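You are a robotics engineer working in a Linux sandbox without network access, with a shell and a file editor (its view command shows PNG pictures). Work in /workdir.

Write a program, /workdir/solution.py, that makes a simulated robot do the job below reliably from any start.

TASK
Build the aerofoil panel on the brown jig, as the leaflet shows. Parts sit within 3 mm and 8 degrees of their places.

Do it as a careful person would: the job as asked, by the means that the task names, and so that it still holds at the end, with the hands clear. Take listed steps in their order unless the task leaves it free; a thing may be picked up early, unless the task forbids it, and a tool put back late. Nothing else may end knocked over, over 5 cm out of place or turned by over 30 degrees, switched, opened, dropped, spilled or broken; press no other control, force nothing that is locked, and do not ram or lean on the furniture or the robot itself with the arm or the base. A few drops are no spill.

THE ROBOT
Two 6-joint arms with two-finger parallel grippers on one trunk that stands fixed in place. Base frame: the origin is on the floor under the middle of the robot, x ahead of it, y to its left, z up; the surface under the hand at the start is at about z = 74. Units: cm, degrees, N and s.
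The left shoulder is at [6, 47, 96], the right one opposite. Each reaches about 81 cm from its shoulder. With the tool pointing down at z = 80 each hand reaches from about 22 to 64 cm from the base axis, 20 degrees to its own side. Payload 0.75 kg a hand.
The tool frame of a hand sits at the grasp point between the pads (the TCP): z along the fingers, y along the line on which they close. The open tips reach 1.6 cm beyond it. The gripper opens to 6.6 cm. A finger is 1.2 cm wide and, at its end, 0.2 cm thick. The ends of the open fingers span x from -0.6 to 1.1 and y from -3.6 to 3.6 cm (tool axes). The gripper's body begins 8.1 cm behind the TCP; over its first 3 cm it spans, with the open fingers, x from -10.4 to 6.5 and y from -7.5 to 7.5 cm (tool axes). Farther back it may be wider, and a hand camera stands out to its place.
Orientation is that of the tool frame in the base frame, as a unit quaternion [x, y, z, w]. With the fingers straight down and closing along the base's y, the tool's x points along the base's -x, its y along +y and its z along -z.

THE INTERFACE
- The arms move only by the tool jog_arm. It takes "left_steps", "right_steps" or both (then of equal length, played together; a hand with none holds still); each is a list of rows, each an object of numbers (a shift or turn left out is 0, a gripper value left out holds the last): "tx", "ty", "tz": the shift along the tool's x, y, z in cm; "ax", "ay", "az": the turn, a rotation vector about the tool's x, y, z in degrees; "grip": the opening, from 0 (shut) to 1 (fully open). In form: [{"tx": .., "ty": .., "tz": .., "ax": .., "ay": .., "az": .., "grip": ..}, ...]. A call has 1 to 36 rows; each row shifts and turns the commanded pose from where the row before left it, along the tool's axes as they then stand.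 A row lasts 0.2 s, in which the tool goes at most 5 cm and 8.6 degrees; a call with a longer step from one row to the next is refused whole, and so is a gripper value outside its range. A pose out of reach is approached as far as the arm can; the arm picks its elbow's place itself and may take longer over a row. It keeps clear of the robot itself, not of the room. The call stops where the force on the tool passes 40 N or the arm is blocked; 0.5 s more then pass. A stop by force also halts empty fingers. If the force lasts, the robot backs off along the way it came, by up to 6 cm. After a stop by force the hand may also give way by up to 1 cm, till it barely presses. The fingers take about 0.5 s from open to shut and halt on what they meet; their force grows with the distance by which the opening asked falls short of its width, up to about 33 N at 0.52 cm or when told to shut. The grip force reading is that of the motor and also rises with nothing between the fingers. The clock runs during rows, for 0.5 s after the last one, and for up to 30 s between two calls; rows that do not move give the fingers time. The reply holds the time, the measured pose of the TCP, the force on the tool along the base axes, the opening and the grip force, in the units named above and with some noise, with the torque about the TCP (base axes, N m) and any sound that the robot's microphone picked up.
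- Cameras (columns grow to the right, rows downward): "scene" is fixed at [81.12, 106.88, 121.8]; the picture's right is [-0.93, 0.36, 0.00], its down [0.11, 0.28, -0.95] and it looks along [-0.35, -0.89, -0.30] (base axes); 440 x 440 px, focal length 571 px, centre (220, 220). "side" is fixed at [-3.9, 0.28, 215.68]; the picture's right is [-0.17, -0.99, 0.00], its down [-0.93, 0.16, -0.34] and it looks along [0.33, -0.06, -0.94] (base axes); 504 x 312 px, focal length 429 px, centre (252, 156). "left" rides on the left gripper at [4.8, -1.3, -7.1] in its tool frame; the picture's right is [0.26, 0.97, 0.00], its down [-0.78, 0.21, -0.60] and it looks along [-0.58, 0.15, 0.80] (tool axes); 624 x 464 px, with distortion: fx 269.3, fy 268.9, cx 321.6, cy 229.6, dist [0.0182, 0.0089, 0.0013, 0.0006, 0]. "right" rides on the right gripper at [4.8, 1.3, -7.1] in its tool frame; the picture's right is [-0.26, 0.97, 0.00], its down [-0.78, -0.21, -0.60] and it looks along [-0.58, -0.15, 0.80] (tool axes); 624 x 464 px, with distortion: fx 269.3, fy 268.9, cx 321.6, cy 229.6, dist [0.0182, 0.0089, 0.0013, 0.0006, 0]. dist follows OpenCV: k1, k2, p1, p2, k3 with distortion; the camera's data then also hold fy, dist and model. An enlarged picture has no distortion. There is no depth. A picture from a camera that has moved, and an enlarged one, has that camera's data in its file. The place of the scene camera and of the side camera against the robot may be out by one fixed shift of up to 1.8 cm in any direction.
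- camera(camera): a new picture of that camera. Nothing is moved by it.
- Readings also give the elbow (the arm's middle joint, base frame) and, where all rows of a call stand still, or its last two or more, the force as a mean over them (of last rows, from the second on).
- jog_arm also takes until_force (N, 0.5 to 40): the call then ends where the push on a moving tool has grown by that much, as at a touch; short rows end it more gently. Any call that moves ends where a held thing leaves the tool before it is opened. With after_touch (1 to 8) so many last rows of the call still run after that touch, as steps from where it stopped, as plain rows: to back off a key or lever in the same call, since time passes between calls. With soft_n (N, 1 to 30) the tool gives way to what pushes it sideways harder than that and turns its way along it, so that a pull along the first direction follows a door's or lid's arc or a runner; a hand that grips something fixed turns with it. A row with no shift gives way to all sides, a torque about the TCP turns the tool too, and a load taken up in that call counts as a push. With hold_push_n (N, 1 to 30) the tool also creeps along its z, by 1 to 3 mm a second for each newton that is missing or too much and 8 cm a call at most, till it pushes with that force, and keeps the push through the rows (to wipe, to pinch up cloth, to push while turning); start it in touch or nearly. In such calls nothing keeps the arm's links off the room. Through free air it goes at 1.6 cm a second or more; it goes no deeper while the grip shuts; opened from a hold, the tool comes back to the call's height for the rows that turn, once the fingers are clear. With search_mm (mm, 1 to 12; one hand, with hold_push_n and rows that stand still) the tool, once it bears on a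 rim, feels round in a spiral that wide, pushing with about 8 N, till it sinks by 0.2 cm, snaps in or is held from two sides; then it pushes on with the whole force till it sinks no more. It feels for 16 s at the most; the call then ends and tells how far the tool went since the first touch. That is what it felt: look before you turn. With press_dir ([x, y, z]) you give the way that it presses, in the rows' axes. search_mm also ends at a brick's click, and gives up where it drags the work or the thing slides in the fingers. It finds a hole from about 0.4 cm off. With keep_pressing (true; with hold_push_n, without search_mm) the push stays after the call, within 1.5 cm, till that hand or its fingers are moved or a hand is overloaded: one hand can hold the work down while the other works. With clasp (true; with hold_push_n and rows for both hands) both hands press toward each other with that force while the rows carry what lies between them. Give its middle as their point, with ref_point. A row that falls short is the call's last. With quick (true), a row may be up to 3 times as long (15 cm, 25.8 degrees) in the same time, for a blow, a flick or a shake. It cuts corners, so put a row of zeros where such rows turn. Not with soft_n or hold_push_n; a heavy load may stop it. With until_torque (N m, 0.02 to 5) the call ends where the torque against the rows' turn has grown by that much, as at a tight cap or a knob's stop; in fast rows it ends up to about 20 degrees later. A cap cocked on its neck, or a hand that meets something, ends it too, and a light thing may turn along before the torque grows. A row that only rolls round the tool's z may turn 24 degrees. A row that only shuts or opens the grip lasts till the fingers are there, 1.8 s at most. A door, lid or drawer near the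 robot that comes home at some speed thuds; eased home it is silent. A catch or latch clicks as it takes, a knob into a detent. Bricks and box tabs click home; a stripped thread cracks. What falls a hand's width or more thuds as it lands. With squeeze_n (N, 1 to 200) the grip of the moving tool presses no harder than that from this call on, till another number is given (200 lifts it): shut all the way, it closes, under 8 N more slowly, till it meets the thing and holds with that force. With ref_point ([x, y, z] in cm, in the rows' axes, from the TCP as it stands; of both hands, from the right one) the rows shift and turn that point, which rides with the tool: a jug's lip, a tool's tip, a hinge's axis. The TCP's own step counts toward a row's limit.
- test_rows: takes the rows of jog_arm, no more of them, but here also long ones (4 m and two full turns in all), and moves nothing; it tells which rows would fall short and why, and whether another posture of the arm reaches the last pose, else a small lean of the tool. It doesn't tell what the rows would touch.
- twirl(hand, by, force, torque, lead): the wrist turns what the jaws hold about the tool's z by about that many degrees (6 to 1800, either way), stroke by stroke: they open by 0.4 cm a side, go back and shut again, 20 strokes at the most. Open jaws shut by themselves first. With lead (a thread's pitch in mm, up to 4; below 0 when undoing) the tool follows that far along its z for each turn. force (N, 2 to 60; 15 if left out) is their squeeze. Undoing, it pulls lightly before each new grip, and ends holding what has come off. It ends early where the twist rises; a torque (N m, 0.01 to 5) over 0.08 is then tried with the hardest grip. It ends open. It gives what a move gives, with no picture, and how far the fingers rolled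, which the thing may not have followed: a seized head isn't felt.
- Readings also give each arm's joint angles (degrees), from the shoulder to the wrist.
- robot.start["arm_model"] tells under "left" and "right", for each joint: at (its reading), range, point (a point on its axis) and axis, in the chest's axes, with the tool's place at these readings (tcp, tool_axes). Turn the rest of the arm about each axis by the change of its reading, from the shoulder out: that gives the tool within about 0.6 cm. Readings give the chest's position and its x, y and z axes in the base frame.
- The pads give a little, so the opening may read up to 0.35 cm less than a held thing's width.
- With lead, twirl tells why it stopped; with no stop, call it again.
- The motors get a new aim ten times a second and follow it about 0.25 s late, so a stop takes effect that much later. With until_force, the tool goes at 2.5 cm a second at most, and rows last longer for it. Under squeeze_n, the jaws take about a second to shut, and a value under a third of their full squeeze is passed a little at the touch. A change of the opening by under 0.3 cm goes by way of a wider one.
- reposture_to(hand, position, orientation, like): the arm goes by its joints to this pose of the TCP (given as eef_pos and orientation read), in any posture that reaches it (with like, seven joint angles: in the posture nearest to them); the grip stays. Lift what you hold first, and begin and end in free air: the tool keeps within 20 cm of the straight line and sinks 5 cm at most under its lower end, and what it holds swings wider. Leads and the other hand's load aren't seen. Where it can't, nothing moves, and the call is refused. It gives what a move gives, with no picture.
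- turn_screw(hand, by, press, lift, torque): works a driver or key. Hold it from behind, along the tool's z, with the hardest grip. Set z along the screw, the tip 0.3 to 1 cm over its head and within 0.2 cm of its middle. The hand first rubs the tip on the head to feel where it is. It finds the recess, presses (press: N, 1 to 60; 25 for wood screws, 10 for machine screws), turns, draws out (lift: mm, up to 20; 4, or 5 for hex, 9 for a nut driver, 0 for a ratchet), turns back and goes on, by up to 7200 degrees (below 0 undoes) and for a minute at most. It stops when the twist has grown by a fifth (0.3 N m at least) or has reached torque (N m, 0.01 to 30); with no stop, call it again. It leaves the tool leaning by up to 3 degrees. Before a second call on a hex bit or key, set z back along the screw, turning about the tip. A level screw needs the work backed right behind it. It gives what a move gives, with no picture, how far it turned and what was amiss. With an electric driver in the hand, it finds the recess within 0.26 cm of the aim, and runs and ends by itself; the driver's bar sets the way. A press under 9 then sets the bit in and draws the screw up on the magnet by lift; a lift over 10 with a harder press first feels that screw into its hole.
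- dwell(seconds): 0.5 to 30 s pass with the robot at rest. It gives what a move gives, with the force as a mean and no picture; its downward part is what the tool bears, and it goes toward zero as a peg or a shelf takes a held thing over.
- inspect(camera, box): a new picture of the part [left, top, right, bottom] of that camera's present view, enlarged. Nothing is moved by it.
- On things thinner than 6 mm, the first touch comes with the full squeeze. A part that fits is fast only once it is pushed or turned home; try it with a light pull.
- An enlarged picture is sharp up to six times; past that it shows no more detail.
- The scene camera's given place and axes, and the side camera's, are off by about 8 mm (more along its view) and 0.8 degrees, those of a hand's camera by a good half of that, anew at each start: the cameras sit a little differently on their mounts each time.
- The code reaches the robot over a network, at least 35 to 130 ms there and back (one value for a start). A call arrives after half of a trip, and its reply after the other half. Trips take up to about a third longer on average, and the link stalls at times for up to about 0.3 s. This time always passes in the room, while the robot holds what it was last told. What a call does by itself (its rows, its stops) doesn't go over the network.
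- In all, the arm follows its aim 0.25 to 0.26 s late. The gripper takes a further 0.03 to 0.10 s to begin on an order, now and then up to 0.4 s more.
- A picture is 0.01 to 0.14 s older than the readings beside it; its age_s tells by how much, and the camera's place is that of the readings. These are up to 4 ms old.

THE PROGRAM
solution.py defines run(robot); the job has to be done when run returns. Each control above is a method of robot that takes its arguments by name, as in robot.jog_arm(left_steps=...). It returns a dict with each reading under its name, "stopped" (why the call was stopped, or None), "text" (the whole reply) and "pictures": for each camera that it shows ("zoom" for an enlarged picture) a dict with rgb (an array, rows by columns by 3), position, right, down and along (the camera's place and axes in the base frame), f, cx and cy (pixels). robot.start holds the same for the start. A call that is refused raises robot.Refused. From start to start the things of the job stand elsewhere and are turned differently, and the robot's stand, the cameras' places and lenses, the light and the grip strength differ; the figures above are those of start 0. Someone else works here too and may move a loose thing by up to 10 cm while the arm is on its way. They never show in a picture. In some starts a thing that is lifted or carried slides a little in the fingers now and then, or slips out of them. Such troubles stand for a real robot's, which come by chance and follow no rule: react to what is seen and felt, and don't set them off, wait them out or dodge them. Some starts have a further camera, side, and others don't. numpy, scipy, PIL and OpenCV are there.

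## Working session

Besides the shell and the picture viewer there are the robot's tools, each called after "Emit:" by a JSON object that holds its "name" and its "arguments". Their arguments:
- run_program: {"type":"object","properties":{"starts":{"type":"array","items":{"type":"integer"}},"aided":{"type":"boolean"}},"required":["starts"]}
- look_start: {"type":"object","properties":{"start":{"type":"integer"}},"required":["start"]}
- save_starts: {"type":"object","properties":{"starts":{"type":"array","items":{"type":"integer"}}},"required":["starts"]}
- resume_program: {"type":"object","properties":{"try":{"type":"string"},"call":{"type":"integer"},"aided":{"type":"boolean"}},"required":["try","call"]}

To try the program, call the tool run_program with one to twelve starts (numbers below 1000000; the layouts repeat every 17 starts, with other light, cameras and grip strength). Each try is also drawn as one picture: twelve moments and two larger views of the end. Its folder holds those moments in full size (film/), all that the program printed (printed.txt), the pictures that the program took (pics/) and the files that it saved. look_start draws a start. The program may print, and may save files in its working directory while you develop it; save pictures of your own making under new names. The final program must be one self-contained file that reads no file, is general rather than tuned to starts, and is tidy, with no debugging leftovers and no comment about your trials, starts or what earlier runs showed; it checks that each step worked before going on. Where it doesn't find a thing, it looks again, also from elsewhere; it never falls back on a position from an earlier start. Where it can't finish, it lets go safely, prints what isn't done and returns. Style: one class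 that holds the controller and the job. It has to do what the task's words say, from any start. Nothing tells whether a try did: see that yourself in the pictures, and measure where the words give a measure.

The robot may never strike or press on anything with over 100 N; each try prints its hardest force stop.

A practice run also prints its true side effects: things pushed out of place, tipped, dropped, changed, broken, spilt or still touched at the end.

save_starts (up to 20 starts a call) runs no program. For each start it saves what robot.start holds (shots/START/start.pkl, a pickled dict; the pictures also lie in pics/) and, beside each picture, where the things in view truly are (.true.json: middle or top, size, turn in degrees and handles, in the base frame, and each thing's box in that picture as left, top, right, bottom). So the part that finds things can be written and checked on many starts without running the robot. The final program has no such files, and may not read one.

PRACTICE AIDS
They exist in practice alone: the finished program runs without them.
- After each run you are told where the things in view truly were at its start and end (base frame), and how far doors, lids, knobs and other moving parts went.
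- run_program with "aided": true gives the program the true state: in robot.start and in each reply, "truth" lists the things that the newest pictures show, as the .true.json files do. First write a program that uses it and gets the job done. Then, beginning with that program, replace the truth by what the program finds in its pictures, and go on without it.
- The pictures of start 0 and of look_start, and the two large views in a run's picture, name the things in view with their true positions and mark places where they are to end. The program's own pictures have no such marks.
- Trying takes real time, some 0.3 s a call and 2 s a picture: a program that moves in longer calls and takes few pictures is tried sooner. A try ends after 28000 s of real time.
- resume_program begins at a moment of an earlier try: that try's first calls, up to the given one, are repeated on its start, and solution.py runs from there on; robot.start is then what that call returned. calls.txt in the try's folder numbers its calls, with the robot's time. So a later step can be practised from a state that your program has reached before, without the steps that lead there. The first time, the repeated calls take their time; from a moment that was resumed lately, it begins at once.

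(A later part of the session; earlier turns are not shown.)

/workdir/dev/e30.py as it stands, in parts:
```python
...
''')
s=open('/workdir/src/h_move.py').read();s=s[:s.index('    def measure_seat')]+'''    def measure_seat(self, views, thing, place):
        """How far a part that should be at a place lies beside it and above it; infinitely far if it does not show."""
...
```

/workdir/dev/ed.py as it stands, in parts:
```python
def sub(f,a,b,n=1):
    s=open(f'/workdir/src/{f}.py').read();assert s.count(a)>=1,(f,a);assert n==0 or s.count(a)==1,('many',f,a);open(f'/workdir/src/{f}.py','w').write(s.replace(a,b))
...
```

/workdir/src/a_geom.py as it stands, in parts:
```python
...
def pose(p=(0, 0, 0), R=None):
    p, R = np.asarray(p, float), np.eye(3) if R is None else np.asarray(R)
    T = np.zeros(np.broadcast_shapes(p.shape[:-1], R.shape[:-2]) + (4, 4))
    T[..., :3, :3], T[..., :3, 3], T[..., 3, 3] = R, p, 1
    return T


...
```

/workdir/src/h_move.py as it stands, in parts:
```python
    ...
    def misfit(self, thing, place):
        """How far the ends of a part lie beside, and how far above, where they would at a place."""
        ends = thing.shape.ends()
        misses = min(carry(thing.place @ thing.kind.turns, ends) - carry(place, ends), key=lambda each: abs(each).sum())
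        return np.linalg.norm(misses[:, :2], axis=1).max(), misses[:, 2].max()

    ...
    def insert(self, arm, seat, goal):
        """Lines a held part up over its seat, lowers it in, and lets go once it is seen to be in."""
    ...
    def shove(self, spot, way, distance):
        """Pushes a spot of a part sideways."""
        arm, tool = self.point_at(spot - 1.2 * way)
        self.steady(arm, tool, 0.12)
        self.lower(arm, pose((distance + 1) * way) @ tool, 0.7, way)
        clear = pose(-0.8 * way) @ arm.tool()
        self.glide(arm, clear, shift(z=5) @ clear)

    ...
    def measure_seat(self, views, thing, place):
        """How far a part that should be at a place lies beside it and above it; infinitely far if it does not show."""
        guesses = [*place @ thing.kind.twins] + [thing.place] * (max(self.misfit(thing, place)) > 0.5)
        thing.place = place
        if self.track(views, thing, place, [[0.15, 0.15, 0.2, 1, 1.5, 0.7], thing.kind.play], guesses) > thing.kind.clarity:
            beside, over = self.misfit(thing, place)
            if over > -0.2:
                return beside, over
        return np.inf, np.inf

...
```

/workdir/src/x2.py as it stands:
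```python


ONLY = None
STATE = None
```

```bash
cd /workdir; cat src/f_find.py; cat src/x1.py; cat src/z_run.py dv.sh mk.sh
```

```text
    # ------------------------------------------------------------ finding the things

    def read_colours(self, view):
        """Gives a view its colours as against the table's, and marks the pixels where a loose part could show."""
        pixels = np.stack(np.meshgrid(np.arange(view.width), np.arange(view.height)), -1)
        x, y, _ = np.moveaxis(carry(inv(self.jig.place), view.ground(pixels, TABLE + 0.5)), -1, 0)
        to_camera, covered = inv(view.camera), np.zeros_like(view.free)
        view.board = view.silhouette(self.board, to_camera @ self.jig.place) > 0
        view.silhouette(self.fittings, to_camera @ self.jig.place, covered)
        for thing in self.things:
            if thing.place is not None and thing not in (self.jig, self.room, self.trunk, view.arm.body) and (thing.kind is None or thing.seat is not None):
                view.silhouette(thing.shape, to_camera @ thing.place, covered)
        view.open = ((x > -25.5) & (x < 40) & (y > -55) & (y < 46) & (view.free > 0)
                     & (cv2.dilate(covered, np.ones((3, 3), np.uint8)) == 0))
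        colour, table = np.log(view.tone - 15), view.open & ~view.board
        if table.sum() > 4000:
            colour -= np.median(colour[table], 0)
        elif view.board.any():
            colour -= np.median(colour[view.board], 0) - [0.22, 0.02, -0.35]
        bright = colour.mean(2)
        coarse = np.where(table, np.clip(bright * 200 + 128, 0, 255), 128).astype(np.uint8)[::6, ::6]
        around = cv2.resize(cv2.medianBlur(np.ascontiguousarray(coarse), 25), bright.shape[::-1])
        view.colours = colour[..., 0] - colour[..., 2], colour[..., 0] - colour[..., 1], bright - (around - 128.0) / 200

    def refine(self, view, thing, place, spread, reaches=(4, 2)):
        """Fits a thing in a picture near a place in the room."""
        fit = view.fit(thing.shape, inv(view.camera) @ place, spread, self.screens(view, thing), reaches)
        return fit._replace(place=view.camera @ fit.place)

    def climb(self, score, places, steps, rounds=8, frame=np.eye(4)):
        """The best pose that random steps in a frame of its own, ever shorter, reach from many guesses, and its score."""
        for k in range(rounds):
            places = places[np.argsort(-score(places))[:20]]
            moves = self.random.normal(size=(30 * len(places), 6)) * steps * 0.7 ** k
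            places = np.r_[places, np.repeat(places, 30, 0) @ frame @ exp6(moves * (self.random.random(moves.shape) < 0.6)) @ inv(frame)]
        scores = score(places)
        return places[scores.argmax()], scores.max()

    def track(self, views, thing, frame, leeways, guesses=()):
        """Finds a thing near its known place or, if that fits poorly, near other guesses; a long part also along its length.

        Tells how clearly it shows, from 0 if not at all up to 2."""
        quality, share, place = self.match(views, thing, thing.place, frame, leeways)
        for guess in guesses if quality < 0.8 else ():
            other = self.match(views, thing, guess, frame, leeways)
            if other[0] + other[1] > quality + share + 0.1:
                quality, share, place = other
        if thing.kind.long and share > 0.3:
            by, gain = self.lengthwise(views, thing, place)
            if gain > 0.8:
                other = self.match(views, thing, place @ shift(y=by), frame, leeways[:1])
                if other[0] + 0.1 * (gain - 1) > quality:
                    quality, share, place = other
        views[0].share = share, quality, log6(inv(frame) @ place @ inv(thing.place) @ frame)
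        if share < 0.5:
            return 0.0
        thing.place = place
        return quality + share

    def lengthwise(self, views, thing, place):
        """The shift along a long part that lays it where its edges show, and over how many more cm they then do."""
        stretched, votes = Shape().add(thing.shape, np.diag([1, 2, 1, 1])), np.zeros(177)
        for view in views:
            seen_at = inv(view.camera) @ place
            points, normals, _ = view.edges(stretched, seen_at, self.screens(view, thing), 2)
            if len(points):
                offsets, strengths = view.steps_across(view.pixel(carry(seen_at, points)), normals, 2)
                found, bins = ((abs(offsets) < 1.3) & (strengths > 0.06)).any(1), np.round(points[:, 1] / 0.4).astype(int) + 88
                votes += 0.4 * np.bincount(bins, 2.0 * found - 1, 177) / np.maximum(np.bincount(bins, minlength=177), 1)
        shifts = 0.4 * np.arange(-44, 45)
        gains = np.convolve(votes, np.ones(89), "valid") - 0.15 * abs(shifts)
        return shifts[gains.argmax()], gains.max() - gains[44]

    def match(self, views, thing, expected, frame, leeways):
        """The quality, the share of edges found and the place of a thing that may be off an expected place, in a frame,
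        by the first leeway, or, less likely, by a later one."""
        frame = inv(expected) @ frame
        sights = [(view, inv(view.camera), self.screens(view, thing)) for view in views]
        outlines = [view.edges(thing.shape, to_camera @ expected, screens, 5) for view, to_camera, screens in sights]
        if min(len(outline[0]) for outline in outlines) < 6:
            return 0.0, 0.0, expected

        def cost(places, sigmas):
            return 0.004 * ((log6(inv(expected @ frame) @ places @ frame) / sigmas) ** 2).sum(-1)

        def score(places, sigmas):
            return np.mean([view.scores(outline, inv(view.camera) @ places, 1.5)
                            for view, outline in zip(views, outlines)], 0) - cost(places, sigmas)

        def fitted(start, sigmas, handicap):
            place, spread, fits = expected, adjoint(frame) @ doubt(*sigmas) @ adjoint(frame).T, []
            for view, to_camera, screens in sights:
                fits.append(view.fit(thing.shape, to_camera @ place, spread, screens, (4, 3, 2), to_camera @ start))
                place = start = view.camera @ fits[-1].place
                spread = fits[-1].spread
            return np.mean([fit.quality for fit in fits]) - cost(place, sigmas) - handicap, np.mean([fit.share for fit in fits]), place

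        results = [fitted(expected, leeways[0], 0)]
        for k, sigmas in enumerate(np.array(leeways)):
            guesses = expected @ frame @ exp6(self.random.normal(size=(1500 + 3000 * k, 6)) * sigmas * 1.3) @ inv(frame)
            scores = score(guesses, sigmas)
            for _ in range(1 + 3 * k):
                close = np.linalg.norm(log6(inv(guesses[scores.argmax()] @ frame) @ guesses @ frame) / leeways[0] * (sigmas > leeways[0]), axis=1) < 1.5
                start = self.climb(lambda places: score(places, sigmas), guesses[close], np.array(leeways[0]) / 2, 2, frame)[0]
                results.append(fitted(start, sigmas, 0.02 + 0.04 * k))
                scores[close] = -np.inf
        return max(results, key=lambda result: result[0])

    @staticmethod
    def contrast(views, masks, inside, outside):
        """A score for poses: how much more of the masks lies under some points than under others."""
        images = [np.dstack([cv2.GaussianBlur((mask & (view.free > 0)).astype(np.float32), (0, 0), 1.0), view.free])
                  for view, mask in zip(views, masks)]

        def share(places, points):
            hits, seen = np.moveaxis(sum(view.sample(image, view.pixel(carry(inv(view.camera) @ places, points)))
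                                         for view, image in zip(views, images)).sum(1), -1, 0)
            return hits / (seen + 0.1 * len(points))

        return lambda places: share(places, inside) - sum(share(places, points) for points in outside) / len(outside)

    def find_leaflet(self, views):
        """Finds the leaflet by the step from table to paper along its foot and its sides."""
        def rim(offsets):
            u, d = grid(np.linspace(0, 1, 12), offsets)
            up, across = np.r_[d, 1 + 8 * u, 1 + 8 * u], np.r_[40 * u - 20, d - 21, 21 - d]
            return np.c_[up / 2, across, 0.45 + up * 0.87]

        paper = [abs(view.colours[0]) + 0.3 * np.maximum(view.colours[2], 0) > 0.06 for view in views]
        x, y, yaw = grid(np.arange(10, 26.0), np.arange(-10, 11, 2), np.arange(-12, 13, 3))
        self.leaflet.place, _ = self.climb(self.contrast(views, paper, rim([0.25, 0.8, 1.6]), [rim([-0.25, -0.8, -1.6])]),
                                           self.jig.place @ shift(x, y, -BOARD) @ spin("z", yaw), [0.6, 1.2, 0, 0, 0, 2])

    def find_rack(self, views):
        """Finds the rack by the edges of the ribs in it, and tells the dark end ribs from the others."""
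        plywood, lanes = self.kinds["plywood rib"], shift(y=2.6 * (np.arange(8) - 3.5))
        full = Shape().add(self.rack.shape, np.eye(4))
        for lane in lanes:
            full.add(plywood.shape, lane)
        place = self.jig.place @ shift(-1.5, 33, 1.6 - BOARD)
        for size in (1.0, 0.3):
            outlines = [view.edges(full, inv(view.camera) @ place, view.fingers, 14) for view in views]
            x, y, yaw = size * np.array(grid(np.arange(-4, 4.1, 0.8), np.arange(-4, 4.1, 0.4), np.arange(-6, 7, 3)))
            place, _ = self.climb(lambda places: sum(view.scores(outline, inv(view.camera) @ places, 1.2 + size)
                                                     for view, outline in zip(views, outlines)),
                                  place @ shift(x, y) @ spin("z", yaw), size * np.array([0.4, 0.2, 0.1, 0, 0, 1.5]), 5)
        shares = []
        for view in views:
            place, _, share, _, _ = self.refine(view, Thing(full), place, doubt(0.2, 0.2, 0.1, 0.2, 0.2, 0.5))
            shares.append(share)
        if max(shares) < 0.45:
            return False
        self.rack.place, view = place, views[-1]
        face = [(x, 0.25 * np.sign((inv(place) @ view.camera)[1, 3]), z) for x, z in ((-5, 2.1), (-4.4, 2.1), (-2, 2.1), (-1, 2.05), (0.5, 1.9))]
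        warmth = np.median(view.sample(view.colours[0], view.project(carry(place @ lanes, face))), 1)
        for lane, rank in zip(lanes, warmth.argsort().argsort()):
            kind = self.kinds["end rib"] if rank < 2 else plywood
            self.things.append(Thing(kind.shape, place @ lane, kind))
        return True

    def find_bars(self, views, kind, count):
        """Notes up to so many more long parts of a kind that show in some pictures."""
        masks = [kind.colour(*view.colours) & view.open & ~view.board for view in views]
        along = np.linspace(-17.2, 17.2, 40)
        axis = np.c_[0 * along, along, 0 * along]
        ends = [np.array([(0, end * y, 0) for y in (17.9, 18.3, 18.8, 19.5, 20.5, 22, 23.5)]) for end in (-1, 1)]

        def outside(heights, low, high):
            return np.maximum(TABLE + low - heights, 0) + 0.05 * np.maximum(heights - TABLE - high, 0)

        for _ in range(count):
            for view, mask in zip(views, masks):
                for known in self.loose(kind):
                    mask &= cv2.dilate(view.silhouette(kind.shape, inv(view.camera) @ known.place), np.ones((7, 7), np.uint8)) == 0
            spots = np.concatenate([view.ground(np.argwhere(mask)[:, ::-1], TABLE + 1) for view, mask in zip(views, masks)])
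            if len(spots) < 300:
                break
            a, b = spots[self.random.integers(len(spots), size=(2, 10000))]
            guesses = (pose(a) @ spin("z", np.degrees(np.arctan2(*(b - a).T[1::-1])) % 180 - 90)
                       @ shift(0, self.random.uniform(-12, 12, len(a)), self.random.uniform(-0.6, 0.6, len(a))))
            score = self.contrast(views, masks, axis, [axis[::2] + [0.9, 0, 0], axis[::2] - [0.9, 0, 0], *ends])
            for _ in range(2):
                place, merit = self.climb(lambda places: score(places) - outside(carry(places, axis[[0, -1]])[..., 2], 0.3, 1.8).sum(1),
                                          guesses, [0.3, 2, 0.4, 1.5, 0, 1])
                guesses = place @ shift(*grid([-0.3, 0, 0.3], np.arange(-15, 15, 0.2), [-0.6, 0, 0.6]))
            if merit < 0.45:
                break
            thing, spread = Thing(kind.shape, place, kind), doubt(0.2, 0.4, 0.4, 1.2, 12 * (kind.name == "spruce spar") + 0.1, 0.5)
            for view in views:
                thing.place, spread, share, _, _ = self.refine(view, thing, thing.place, spread + doubt(0.06, 0.1))
                thing.merit = max(thing.merit, merit + share)
            self.note(thing)

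    @staticmethod
    def lying(place, slack=1.0):
        """The covariance, in its own frame, of a part that lies on a level surface."""
        A = adjoint(inv(pose(R=place[:3, :3])))
        return A @ doubt(0.4 * slack, 0.4 * slack, 0.2, 0.6, 0.6, 6 * slack) @ A.T

    def blobs(self, view, kind):
        """The patches of a kind's colour that are about its size: where each lies, and its mask."""
        mask = (kind.colour(*view.colours) & view.open).astype(np.uint8)
        mask = cv2.morphologyEx(mask, cv2.MORPH_OPEN, np.ones((3, 3), np.uint8))
        if kind.white is not None:
            near = cv2.distanceTransform(1 - mask, cv2.DIST_L2, 3) < 1.7 * view.f / (view.camera[2, 3] - TABLE)
            mask[near & view.open & ((view.colours[2] > 0.22) | (view.colours[0] < -0.35))] = 1
        mask = cv2.morphologyEx(mask, cv2.MORPH_CLOSE, np.ones((7, 7), np.uint8))
        sizes = np.sort(np.ptp(kind.shape.cloud, axis=0))
        for outline in cv2.findContours(mask, cv2.RETR_EXTERNAL, cv2.CHAIN_APPROX_NONE)[0]:
            outline = cv2.convexHull(outline)
            pixel = outline[:, 0].astype(float).mean(0)
            middle = view.ground(pixel, TABLE + 1.3)
            rays = unit(view.ground(outline[:, 0], TABLE) - view.camera[:3, 3]) * np.linalg.norm(middle - view.camera[:3, 3])
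            area = np.linalg.norm(np.cross(rays - rays.mean(0), np.roll(rays, 1, 0) - rays.mean(0)).sum(0)) / 2
            if 0.18 < area / (sizes[1] * sizes[2]) < 1.9:
                yield middle, cv2.fillConvexPoly(np.zeros_like(mask), outline, 1)

    def explain(self, view, thing, mask):
        """The merit of the resting pose of a part that best fills a patch, and that pose. One like its last has a head start."""
        left, top, width, height = cv2.boundingRect(mask)
        margin = max(width, height) // 2 + 4
        window = np.s_[max(top - margin, 0):top + height + margin, max(left - margin, 0):left + width + margin]
        corner, patch = (window[1].start, window[0].start), mask[window] > 0
        rows, columns = np.nonzero(patch)
        centre, to_camera = np.array([columns.mean(), rows.mean()]) + corner, inv(view.camera)

        def familiar(place):
            return 0 if thing.place is None else 0.1 * (apart(place, thing.place @ thing.kind.turns)[1].min() < 25)

        def drawn(place, floor):
            known = patch | view.open[window] & ~(view.board[window] & (floor == TABLE))
            return (view.silhouette(thing.shape, to_camera @ place, np.zeros(patch.shape, np.uint8), corner) > 0) & known

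        def overlap(place, floor):
            own = drawn(place, floor)
            return (own & patch).sum() / (patch.sum() + 0.5 * (own & ~patch).sum()) + whiteness(place) + familiar(place)

        def whiteness(place):
            if thing.kind.white is None:
                return 0
            return 0.4 * np.clip(4 * view.sample(view.colours[2], view.project(carry(place, thing.kind.white))) + 0.4, 0, 1).mean() - 0.1

        def lies_there(place, floor):
            gaps = self.board.gap(carry(inv(self.jig.place) @ shift(z=-0.8 * (floor > TABLE)) @ place, thing.shape.cloud), 1)
            return gaps.min() > -0.5 if floor == TABLE else (gaps < 0).sum() > 0.1 * len(gaps)

        guesses = []
        for floor in (TABLE, TABLE + BOARD):
            edge = (abs(carry(inv(self.jig.place), view.ground(centre, floor + 1))[:2]) - (9.5, 19)).max()
            for k, rest in enumerate(thing.kind.rests if (edge > -2 if floor == TABLE else edge < 0.5) else []):
                half = carry(rest, thing.shape.solids[0][0])[:, 2].mean()
                middle = view.ground(centre, floor + half)
                for yaw in range(0, 360, 15):
                    place = shift(*middle[:2], floor) @ spin("z", yaw) @ rest
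                    rows, columns = np.nonzero(drawn(place, floor))
                    if len(rows):
                        place = pose(middle - view.ground(np.array([columns.mean(), rows.mean()]) + corner, floor + half)) @ place
                        if edge > 4 or lies_there(place, floor):
                            guesses.append((overlap(place, floor) + 0.05 * (k == 0), k, floor, place))
        results = []
        for _, k, floor, place in sorted(guesses, key=lambda guess: -guess[0]):
            if len(results) < 6 and all(apart(place, other @ thing.kind.turns)[1].min() > 25 for _, other in results):
                place, _, share, _, found = self.refine(view, thing, place, self.lying(place), (6, 3, 2))
                results.append((overlap(place, floor) + share + 0.02 * found / np.sqrt(patch.sum()) + 0.08 * (k == 0), place))
        return max(results, key=lambda result: result[0], default=(0, None))

    def note(self, thing):
        """Enters a loose part that was seen well enough, unless a better sighting has its place."""
        rivals = [other for other in self.things if other.kind and self.overlap(thing, other)]
        if thing.merit > 1.5 and all(other.seat is None and not self.holder(other) and other.merit < thing.merit for other in rivals):
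            self.things = [other for other in self.things if other not in rivals] + [thing]

    @staticmethod
    def overlap(one, other):
        return other.shape.gap(carry(inv(other.place) @ one.place, one.shape.cloud * 0.6 + one.shape.cloud.mean(0) * 0.4), 0.3).mean() < 0.2

    def scan(self, view, among=None):
        """Notes the small parts that a picture shows, and the spots that only look like one."""
        for kind in among or [self.kinds[name] for name in ("foam block", "tray", "servo", "pitot block")]:
            for middle, mask in self.blobs(view, kind):
                thing = Thing(kind.shape, None, kind)
                if np.linalg.norm(middle - view.camera[:3, 3]) < 46:
                    thing.merit, thing.place = self.explain(view, thing, mask)
                if thing.merit > 1.6:
                    self.note(thing)
                else:
                    self.hints.append((kind, middle))

    def forget(self, thing):
        self.things.remove(thing)
        self.hints.append((thing.kind, thing.place[:3, 3]))

    def find_again(self, view, thing):
        """Measures a loose part from close by; if it is gone, it is forgotten."""
        before, kind = thing.place, thing.kind
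        self.read_colours(view)
        if kind.long or "rib" in kind.name:
            if self.track([view], thing, before, [[0.25, 0.25, 0.25, 1.5, 6 if kind.name == "spruce spar" else 1, 1]]):
                return
        else:
            for middle, mask in self.blobs(view, kind):
                if np.linalg.norm(middle - before[:3, 3]) < 3.5:
                    merit, place = self.explain(view, thing, mask)
                    if merit > 1.5:
                        thing.merit, thing.place = merit, min(place @ kind.turns, key=lambda each: apart(each, before)[1])
                        return
        self.forget(thing)
        if not kind.long:
            self.scan(view, [kind])
        raise Failed(f"a {kind.name} is not where it was")


import base64, zlib


def f2(v, n=2):
    return '[' + ' '.join(f'{x:.{n}f}'.replace('0.', '.', 1) if abs(x) < 1 else f'{x:.{n}f}' for x in np.ravel(v)) + ']'


class Exp(PanelBuilder):
    """Logs everything into trace.txt, and scenes into log.pkl."""
    def __init__(self, robot):
        if STATE:
            fake = dict(f=1, cx=1, cy=1, right=[1, 0, 0], down=[0, 1, 0], along=[0, 0, 1], position=[0, 0, 0], rgb=np.zeros((9, 9, 3)))
            robot.start = dict(robot.start, pictures=dict(left=fake, right=fake))
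        super().__init__(robot)
        self.scenes, self.trace, self.depth, self.log = {}, open('trace.txt', 'w'), 0, []
        self.snaps, self.out = {}, ''
    def say(self, *a):
        print(f'{self.robot.n:4d}', ' ' * self.depth, *a, file=self.trace, flush=True)
    def rel(self, T):
        v = log6(inv(self.jig.place) @ T); return f2(v[:3]) + f2(v[3:], 1)
    def drive(self, arm, aims, rest=0, width=None, **o):
        q0, a0 = arm.q.copy(), arm.aim.copy()
        try:
            super().drive(arm, aims, rest, width, **o)
        except Failed:
            self.say('STOP', [s for s in self.robot.last['text'].split('\n') if 'reach' in s or 'stop' in s or 'heard' in s]); raise
        finally:
            self.log.append(dict(n=self.robot.n, arm=arm.name, q0=q0, a0=a0, q=arm.q.copy(), aim=arm.aim.copy(), slack=arm.slack.copy(), rest=rest, rows=len(aims), held=arm.held is not None, adrift=arm.adrift, force=arm.force, width=arm.width, tool=arm.tool(), strain=-arm.strain()[2], text=self.robot.last['text']))
        if width is not None and not len(aims): self.say('grip', arm.name[0], width, '->', arm.width, self.robot.last[arm.name + '_gripper_force'])
    def look(self, arm):
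        view = super().look(arm); view.n = self.robot.n; self.keep(view); return view
    def keep(self, view):
        self.scenes[view.n] = dict(camera=view.camera, arm=view.arm.name, mount=view.arm.mount, width=view.arm.width, jig=self.jig.place, ref=len(self.reference.edges),
                                   hold=view.arm.hold if view.arm.held else None, bodies=[(a.width, a.body.place) for a in self.arms],
                                   things=[(t.kind.name, t.place, t.seat is not None, self.holder(t) is not None) for t in self.things if t.kind],
                                   fixtures={k: getattr(self, k).place for k in ('leaflet', 'rack', 'stand')})
    def calibrate(self, view, start=None):
        ok = super().calibrate(view, start); self.keep(view)
        if not ok or (self.rack.place is not None and (view.share[0] < .6 or abs(view.share[2][:3]).max() > .12)): self.say('cal', view.arm.name[0], ok, f'{view.share[0]:.2f}', view.share[1], f2(view.share[2]))
        return ok
    def track(self, views, thing, frame, *sigmas):
        view = views[0]; view.share = 0, 0, np.zeros(6)
        ok = super().track(views, thing, frame, *sigmas)
        for v in views: self.keep(v)
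        self.say('track', view.arm.name[0], 'ok' if ok else 'FAILED', f2(view.share[:2]), f2(view.share[2][:3]) + f2(view.share[2][3:], 1), '@', self.rel(thing.place)); return ok
    def rub(self, arm, size):
        T = arm.tool(); super().rub(arm, size); self.say('rub', size, f2(arm.tool()[:3, 3] - T[:3, 3]))
    def note(self, thing):
        super().note(thing)
        if thing in self.things: self.say('note', thing.kind.name, f'{thing.merit:.2f}', self.rel(thing.place), thing in self.things)
    def find_again(self, view, thing):
        b = thing.place
        try: super().find_again(view, thing)
        finally: self.keep(view); self.say('again', f'{thing.merit:.2f}', f2(log6(inv(b) @ thing.place)))
    def steady(self, arm, goal, *a, **k):
        n = self.robot.n; super().steady(arm, goal, *a, **k); T = arm.tool()
        self.say('steady', self.robot.n - n, f2(T[:3, 3] - goal[:3, 3]), f2(log6(T @ inv(goal))[3:], 1))
    def lower(self, arm, goal, *a, **k):
        n = len(self.log); super().lower(arm, goal, *a, **k)
        self.say('lower', ' '.join(f2(l['tool'][:3, 3] - goal[:3, 3])[:-1] + f" s{l['strain']:.1f}]" for l in self.log[n:]))
    def misfit(self, thing, place):
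        m = super().misfit(thing, place)
        if 0 < m[0] < 9: self.say('misfit', f2(m))
        return m
    def press(self, thing, place):
        self.say('PRESS', thing.kind.name); self.out += ' P'; super().press(thing, place)
    def shove(self, spot, way, d):
        self.say('SHOVE', f2(way), f2(d)); self.out += 'S'; super().shove(spot, way, d)
    def look_at_seat(self, thing):
        self.say('RELOOK', thing.kind.name); self.out += ' L'; return super().look_at_seat(thing)
    def route(self, arm, goal, width):
        t = time.process_time()
        try: r = super().route(arm, goal, width); return r
        finally:
            if time.process_time() - t > 1: self.say('slow route', f'{time.process_time() - t:.1f}')
    def recover(self):
        e = sys.exc_info()[1]; self.say('RECOVER', repr(e))
        if not isinstance(e, Failed): self.out += ' EXC'; self.say(traceback.format_exc())
        super().recover()
    def get_bearings(self):
        if STATE: self.restore(pickle.loads(zlib.decompress(base64.b64decode(STATE))))
        else: super().get_bearings()
    def survey(self):
        if not STATE: super().survey(); self.out += f' s:{self.robot.n}'
    def search(self, kind, count=1):
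        if len(self.loose(kind)) < count: self.say('SEARCH', kind.name, count)
        super().search(kind, count)
    def check_panel(self):
        self.snaps[20] = self.snapshot(); self.say('=== 20 check'); super().check_panel()
    def fill(self, seat):
        k = self.steps.index(seat)
        if self.filled(seat) or (ONLY and k not in ONLY): return
        self.snaps.setdefault(k, self.snapshot()); n = self.robot.n; self.say(f'=== {k} {seat.name} {seat.place[1, 3]:.1f}')
        try: super().fill(seat)
        finally:
            if self.robot.n - n > 60 or self.failures: self.out += f' {k}:{self.robot.n - n}' + '!' * self.failures
    def snapshot(self):
        arms = [{k: getattr(a, k) for k in 'errors trim slack sag parked adrift aim mount q width'.split()} for a in self.arms]
        return dict(arms=arms, cov=self.covariance, fix={k: getattr(self, k).place for k in ('jig', 'room', 'leaflet', 'rack', 'stand')}, hints=[(k.name, p) for k, p in self.hints],
                    things=[(t.kind.name, t.place, t.merit, None if t.seat is None else self.steps.index(t.seat)) for t in self.things if t.kind], n=self.robot.n)
    def restore(self, s):
        for a, d in zip(self.arms, s['arms']):
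            a.__dict__.update(d)
        self.covariance, self.hints, self.robot.n = s['cov'], [(self.kinds[k], p) for k, p in s.get('hints', [])], s['n']
        for k, T in s['fix'].items(): getattr(self, k).place = T
        for name, T, merit, k in s['things']:
            t = Thing(self.kinds[name].shape, T, self.kinds[name]); t.merit, t.seat = merit, None if k is None else self.steps[k]; self.things.append(t)
            if t.seat and 'rib' in name: self.reference = Shape().add(self.reference, np.eye(4)).add(t.shape, t.seat.place)
        self.move_hands()


def traced(name):
    def f(self, *a):
        arm = a[0]; g = a[-1]
        extra = f"tip{f2(carry(g[0], (.24, 0, 1.62)), 1)} z{f2(g[0][:3, 2], 1)} cam{f2(g[0][:3, 0], 1)}" if isinstance(g, tuple) else ''
        self.say(name.upper(), arm.name, extra); self.depth += 1
        try: return getattr(PanelBuilder, name)(self, *a)
        finally: self.depth -= 1
    f.__name__ = name
    setattr(Exp, name, f)


for _n in ('pick', 'hand_over', 'put_down', 'insert', 'set_aside'): traced(_n)


def run(robot):
    import io, contextlib
    B = Exp(Recorder(robot)); t0 = time.process_time(); text = io.StringIO()
    try:
        with contextlib.redirect_stdout(text): B.build()
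    except Exception:
        traceback.print_exc(limit=-3, file=sys.stdout)
    print('jig', f2(B.jig.place[:2, 3], 1), B.out, f'cpu {time.process_time() - t0:.0f}', text.getvalue().strip().split('\n')[-1][:70])
    pickle.dump(dict(log=B.log, scenes=B.scenes, snaps=B.snaps), open('log.pkl', 'wb'))


def run(robot):
    PanelBuilder(robot).build()
#!/bin/sh
# dv.sh 'ONLY' [RUN STEP]
cd /workdir
python - "$@" <<'P'
import sys,pickle,base64,zlib
s=None
if len(sys.argv)>2:
    d=pickle.load(open(f'runs/{sys.argv[2]}/log.pkl','rb'))['snaps'][int(sys.argv[3])];s=base64.b64encode(zlib.compress(pickle.dumps(d))).decode();print('resume at call',d['n'])
open('src/x2.py','w').write(f'\n\nONLY = {sys.argv[1]}\nSTATE = {s!r}\n')
P
./mk.sh y_debug.py x1.py x2.py
#!/bin/sh
cd /workdir/src; cat a_geom.py b_view.py c_arm.py d_shapes.py d_kinds.py e_core.py f_find.py g_plan.py h_move.py i_job.py "$@" > ../solution.py; python -m py_compile ../solution.py
```

```bash
cd /workdir; python - <<'P'
import sys; sys.path.insert(0,'dev')
from ed import *
sub('src/h_move.py', """guesses = [*place @ thing.kind.twins] + [thing.place] * (max(self.misfit(thing, place)) > 0.5)""",
"""guesses = list(place @ thing.kind.twins) + ([thing.place] if max(self.misfit(thing, place)) > 0.5 else [])""")
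P
grep -n "guesses = list" src/h_move.py; cat dev/ed.py; ./dv.sh None 028_start16 20; ls runs | tail -30 | tr '\n' ' '
```

```text
def sub(f,a,b,n=1):
    s=open(f'/workdir/src/{f}.py').read();assert s.count(a)>=1,(f,a);assert n==0 or s.count(a)==1,('many',f,a);open(f'/workdir/src/{f}.py','w').write(s.replace(a,b))
def between(f,a,b,new):
    "replace from a up to (not including) b"
    s=open(f'/workdir/src/{f}.py').read();assert s.count(a)==1,(f,a,s.count(a));i=s.index(a);j=len(s) if b is None else s.index(b,i+1);open(f'/workdir/src/{f}.py','w').write(s[:i]+new+s[j:])
resume at call 815
027_start12 027_start5 027_start6 027_start7 027_start8 027_start9 028_start1 028_start11 028_start12 028_start13 028_start14 028_start16 028_start2 028_start3 028_start6 028_start7 028_start8 028_start9 029_start100 029_start101 029_start102 029_start103 029_start104 029_start105 029_start106 029_start107 029_start108 029_start11 029_start2 029_start6 Traceback (most recent call last):
  File "<stdin>", line 3, in <module>
  File "/workdir/dev/ed.py", line 2, in sub
    s=open(f'/workdir/src/{f}.py').read();assert s.count(a)>=1,(f,a);assert n==0 or s.count(a)==1,('many',f,a);open(f'/workdir/src/{f}.py','w').write(s.replace(a,b))
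      ~~~~^^^^^^^^^^^^^^^^^^^^^^^^
FileNotFoundError: [Errno 2] No such file or directory: '/workdir/src/src/h_move.py.py'
```

```bash
cd /workdir; python - <<'P'
import sys; sys.path.insert(0,'dev')
from ed import *
sub('h_move', """guesses = [*place @ thing.kind.twins] + [thing.place] * (max(self.misfit(thing, place)) > 0.5)""",
"""guesses = list(place @ thing.kind.twins) + ([thing.place] if max(self.misfit(thing, place)) > 0.5 else [])""")
P
grep -n "guesses = list" src/h_move.py; ./dv.sh None 028_start16 20; cat src/y_debug.py
```

```text
275:        guesses = list(place @ thing.kind.twins) + ([thing.place] if max(self.misfit(thing, place)) > 0.5 else [])
resume at call 815


import pickle, time, os, sys, traceback
from PIL import Image
np.set_printoptions(precision=2, suppress=True, linewidth=200)


def overlay(view, items, screens=None, scale=1):
    im = cv2.resize(np.clip(view.rgb, 0, 255).astype(np.uint8), None, fx=scale, fy=scale, interpolation=cv2.INTER_CUBIC)
    for k, (shape, place) in enumerate(items):
        scr = np.concatenate([view.fingers] + [carry(T, s.triangles) for s, T in items if T is not place]) if screens is None else screens
        P, _ = view.edges(shape, place, scr, 2.5 / scale)
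        for u in (view.pixel(carry(place, P)) + .5) * scale - .5:
            im[int(round(u[1])), int(round(u[0]))] = [(0, 255, 0), (255, 0, 255), (0, 255, 255), (255, 255, 0)][k % 4]
    return im


class Recorder:
    def __init__(self, robot):
        self.robot, self.start, self.n, self.pictures = robot, robot.start, 0, []
    def __getattr__(self, name):
        if name.startswith('__') or name == 'robot':
        f = getattr(self.robot, name)
        if not callable(f) or isinstance(f, type):
            return f
        def g(**k):
            self.n += 1
            self.last = f(**k)
            return self.last
        return g
```

Emit:
{"name": "resume_program", "arguments": {"try": "028_start16", "call": 815}}

```text
start 16: the program ran to its end; ended at 1287 s after 30 calls; force stops 0; side effects: none; picture: runs/030_start16/film.png
truly, at the start (base frame, cm): plywood rib middle [48.0, 29.1, 76.3], turned -90.0 degrees; plywood rib middle [48.0, 26.5, 76.3], turned -90.0 degrees; end rib middle [48.0, 23.9, 76.3], turned -90.0 degrees; plywood rib middle [48.0, 21.3, 76.3], turned -90.0 degrees; plywood rib middle [48.0, 18.7, 76.3], turned -90.0 degrees; plywood rib middle [48.0, 16.1, 76.3], turned -90.0 degrees; end rib middle [48.0, 13.5, 76.3], turned -90.0 degrees; plywood rib middle [48.0, 10.9, 76.3], turned -90.0 degrees; spruce spar middle [26.9, -12.5, 74.4], turned -91.0 degrees; spruce spar middle [35.1, -13.0, 75.6], turned -90.0 degrees; carbon tube middle [32.2, -13.0, 75.6], turned -90.0 degrees; foam nose block middle [57.6, -52.2, 75.3], turned -102.0 degrees; foam nose block middle [37.1, -42.0, 75.3], turned 103.0 degrees; foam nose block middle [28.5, -46.0, 75.3], turned -74.0 degrees; foam nose block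 middle [62.5, -43.1, 75.3], turned -137.0 degrees; foam nose block middle [53.4, -62.4, 75.3], turned -35.0 degrees
truly, at the end (base frame, cm): plywood rib middle [49.5, -10.7, 76.5], turned -90.0 degrees; plywood rib middle [49.5, -15.3, 76.5], turned -90.0 degrees; end rib middle [49.5, 3.2, 76.5], turned -90.0 degrees; plywood rib middle [49.5, -1.5, 76.5], turned -90.0 degrees; plywood rib middle [49.5, -19.9, 76.5], turned -90.0 degrees; plywood rib middle [49.5, -6.1, 76.5], turned -90.0 degrees; end rib middle [49.5, -29.2, 76.5], turned -90.0 degrees; plywood rib middle [49.5, -24.5, 76.5], turned -90.0 degrees; spruce spar middle [46.0, -12.8, 78.0], turned -90.0 degrees; spruce spar middle [46.0, -13.0, 76.2], turned 90.0 degrees; carbon tube middle [52.2, -13.0, 77.1], turned -90.0 degrees; foam nose block middle [43.2, -17.7, 77.1], turned -90.0 degrees; foam nose block middle [43.2, -22.3, 77.1], turned -90.0 degrees; foam nose block middle [43.2, -3.8, 77.1], turned -90.0 degrees; foam nose block middle [43.0, -26.8, 77.1], turned -90.0 degrees; foam nose block middle [43.3, 0.8, 77.1], turned -90.0 degrees
jig [49.6 -12.5]  L L PS L cpu 17 The panel is built.
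```

```bash
cd /workdir; cat runs/030_start16/trace.txt | cut -c1-220 | grep -v "^ *[0-9]* *grip" | tail -60; ls start0 start0/pics shots | head -40
```

```text
 815  === 20 check
 824  track r ok [.90 .77] [.00 .01 -.02][.5 .1 .0] @ [.00 -11.49 -.02][.5 .1 .0]
 824  misfit [.01 -.01]
 824  track r ok [.74 .58] [-.01 -.00 -.03][-.5 .5 -.1] @ [-.01 -16.20 -.03][-.5 .5 -.1]
 824  misfit [.02 .03]
 824  track l ok [.82 .67] [.02 -.01 -.03][.4 -.1 -.3] @ [.02 6.89 -.03][.4 -.1 -.3]
 824  misfit [.07 -.01]
 824  track r ok [.83 .73] [-.03 -.01 .02][.5 .6 -.1] @ [-.03 -6.91 .02][.5 .6 -.1]
 824  misfit [.04 .11]
 824  track l ok [.77 .63] [.06 -.03 -.02][.9 .4 -.1] @ [.06 11.47 -.02][.9 .4 -.1]
 824  misfit [.09 .04]
 824  track l ok [.80 .63] [-.03 -.07 .14][.2 .7 .1] @ [-.03 16.13 .14][.2 .7 .1]
 824  misfit [.09 .23]
 824  track r ok [.85 .76] [-.02 .01 -.00][.6 .1 -.2] @ [-.02 -2.29 -.00][.6 .1 -.2]
 824  misfit [.04 .01]
 824  track r ok [.80 .67] [.06 .06 -.02][1.2 -.0 -.2] @ [.06 2.36 -.02][1.2 -.0 -.2]
 824  misfit [.08 -.02]
 824  track r ok [.95 .83] [.03 -.03 -.06][.2 -.4 .1] @ [-.17 -.03 -.06][.2 -.4 .1]
 824  misfit [.05 -.05]
 824  track r ok [.98 .86] [-1.55 .03 .28][-.2 7.6 -.1] @ [-7.55 -13.77 .28][-.2 7.6 -.1]
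 824  misfit [1.39 .51]
 824  track r ok [.98 .96] [-.02 -.06 -.02][.1 -.4 .1] @ [-6.02 -4.66 -.02][.1 -.4 .1]
 824  misfit [.07 -.00]
 824  track r ok [.68 .59] [.03 -.03 -.00][.0 -.6 .1] @ [-.17 -.03 -.00][.0 -.6 .1]
 824  misfit [.04 -.00]
 824  track r ok [.86 .78] [.04 .11 -.05][.9 .3 .0] @ [-5.96 .11 -.05][.9 .3 .0]
 824  misfit [.10 -.03]
 824  track l ok [.95 .91] [.01 -.04 -.03][.2 .3 .3] @ [-5.99 13.76 -.03][.2 .3 .3]
 824  misfit [.05 -.02]
 824  track l ok [1.00 .98] [.04 .05 -.04][-.5 .0 -.2] @ [-5.96 4.65 -.04][-.5 .0 -.2]
 824  misfit [.08 -.03]
 824  track r ok [1.00 .96] [.01 -.06 -.01][-.3 -.5 -.0] @ [-5.99 -9.26 -.01][-.3 -.5 -.0]
 824  misfit [.05 .00]
 824  track l ok [.99 .96] [-.00 -.03 -.10][.2 .1 -.0] @ [-6.00 9.17 -.10][.2 .1 -.0]
 824  misfit [.03 -.09]
 824  track r ok [1.00 .90] [.07 .20 -.02][.1 -.6 -.0] @ [-3.22 .20 2.18][.1 -.6 -.0]
 824  misfit [.21 .01]
 824  track r ok [.97 .92] [-.01 .03 -.03][.0 -.0 -.1] @ [2.92 .03 1.35][.0 -.0 -.1]
 824  misfit [.05 -.03]
 824  === 8 end rib 16.2
 824  misfit [.00 .00]
 824  RELOOK end rib
 826  misfit [.00 .00]
 826  track l ok [.89 .76] [.08 .02 -.17][1.0 -.2 -.3] @ [.08 16.22 -.17][1.0 -.2 -.3]
 826  misfit [.09 -.14]
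 826  === 9 foam block -13.8
 826  misfit [.00 .00]
 826  RELOOK foam block
 829  misfit [.00 .00]
 829  track r ok [.92 .81] [-1.54 .03 .28][.3 7.0 -.0] @ [-7.54 -13.77 .28][.3 7.0 -.0]
 829  misfit [1.39 .49]
 829  PRESS foam block
 829  SHOVE [1.00 .01 .00] [1.42]
 832  steady 0 [-.02 .00 .26] [.0 -.0 -.3]
 834  steady 2 [.08 -.00 -.09] [.0 -.1 -.1]
 841  lower [-2.15 .06 -.08 s-0.0] [-1.82 -.04 -.06 s-0.1] [-1.39 -.01 .02 s-0.0] [-1.05 .08 .04 s0.0] [-.59 -.10 .01 s0.0] [-.10 -.03 .00 s0.0] [.09 -.04 .03 s0.1]
 842  RELOOK foam block
 844  misfit [1.39 .49]
 844  track r ok [.98 .90] [-.16 -.01 -.04][-.4 -.6 -.1] @ [-6.16 -13.81 -.04][-.4 -.6 -.1]
 844  misfit [.18 -.02]
shots:
0
1
10
11
12
13
14
15
16
2
3
4
5
6
7
8
9

start0:
pics

start0/pics:
000_left.json
000_left.png
000_right.json
000_right.png
000_scene.json
000_scene.png
000_side.json
000_side.png
```

```bash
cd /workdir; python - <<'P'
import sys; sys.path.insert(0,'dev')
from ed import *
sub('h_move', "pose((distance + 1) * way)", "pose((distance + 1.2) * way)")
P
./dv.sh None
```

```text
(no output)
```

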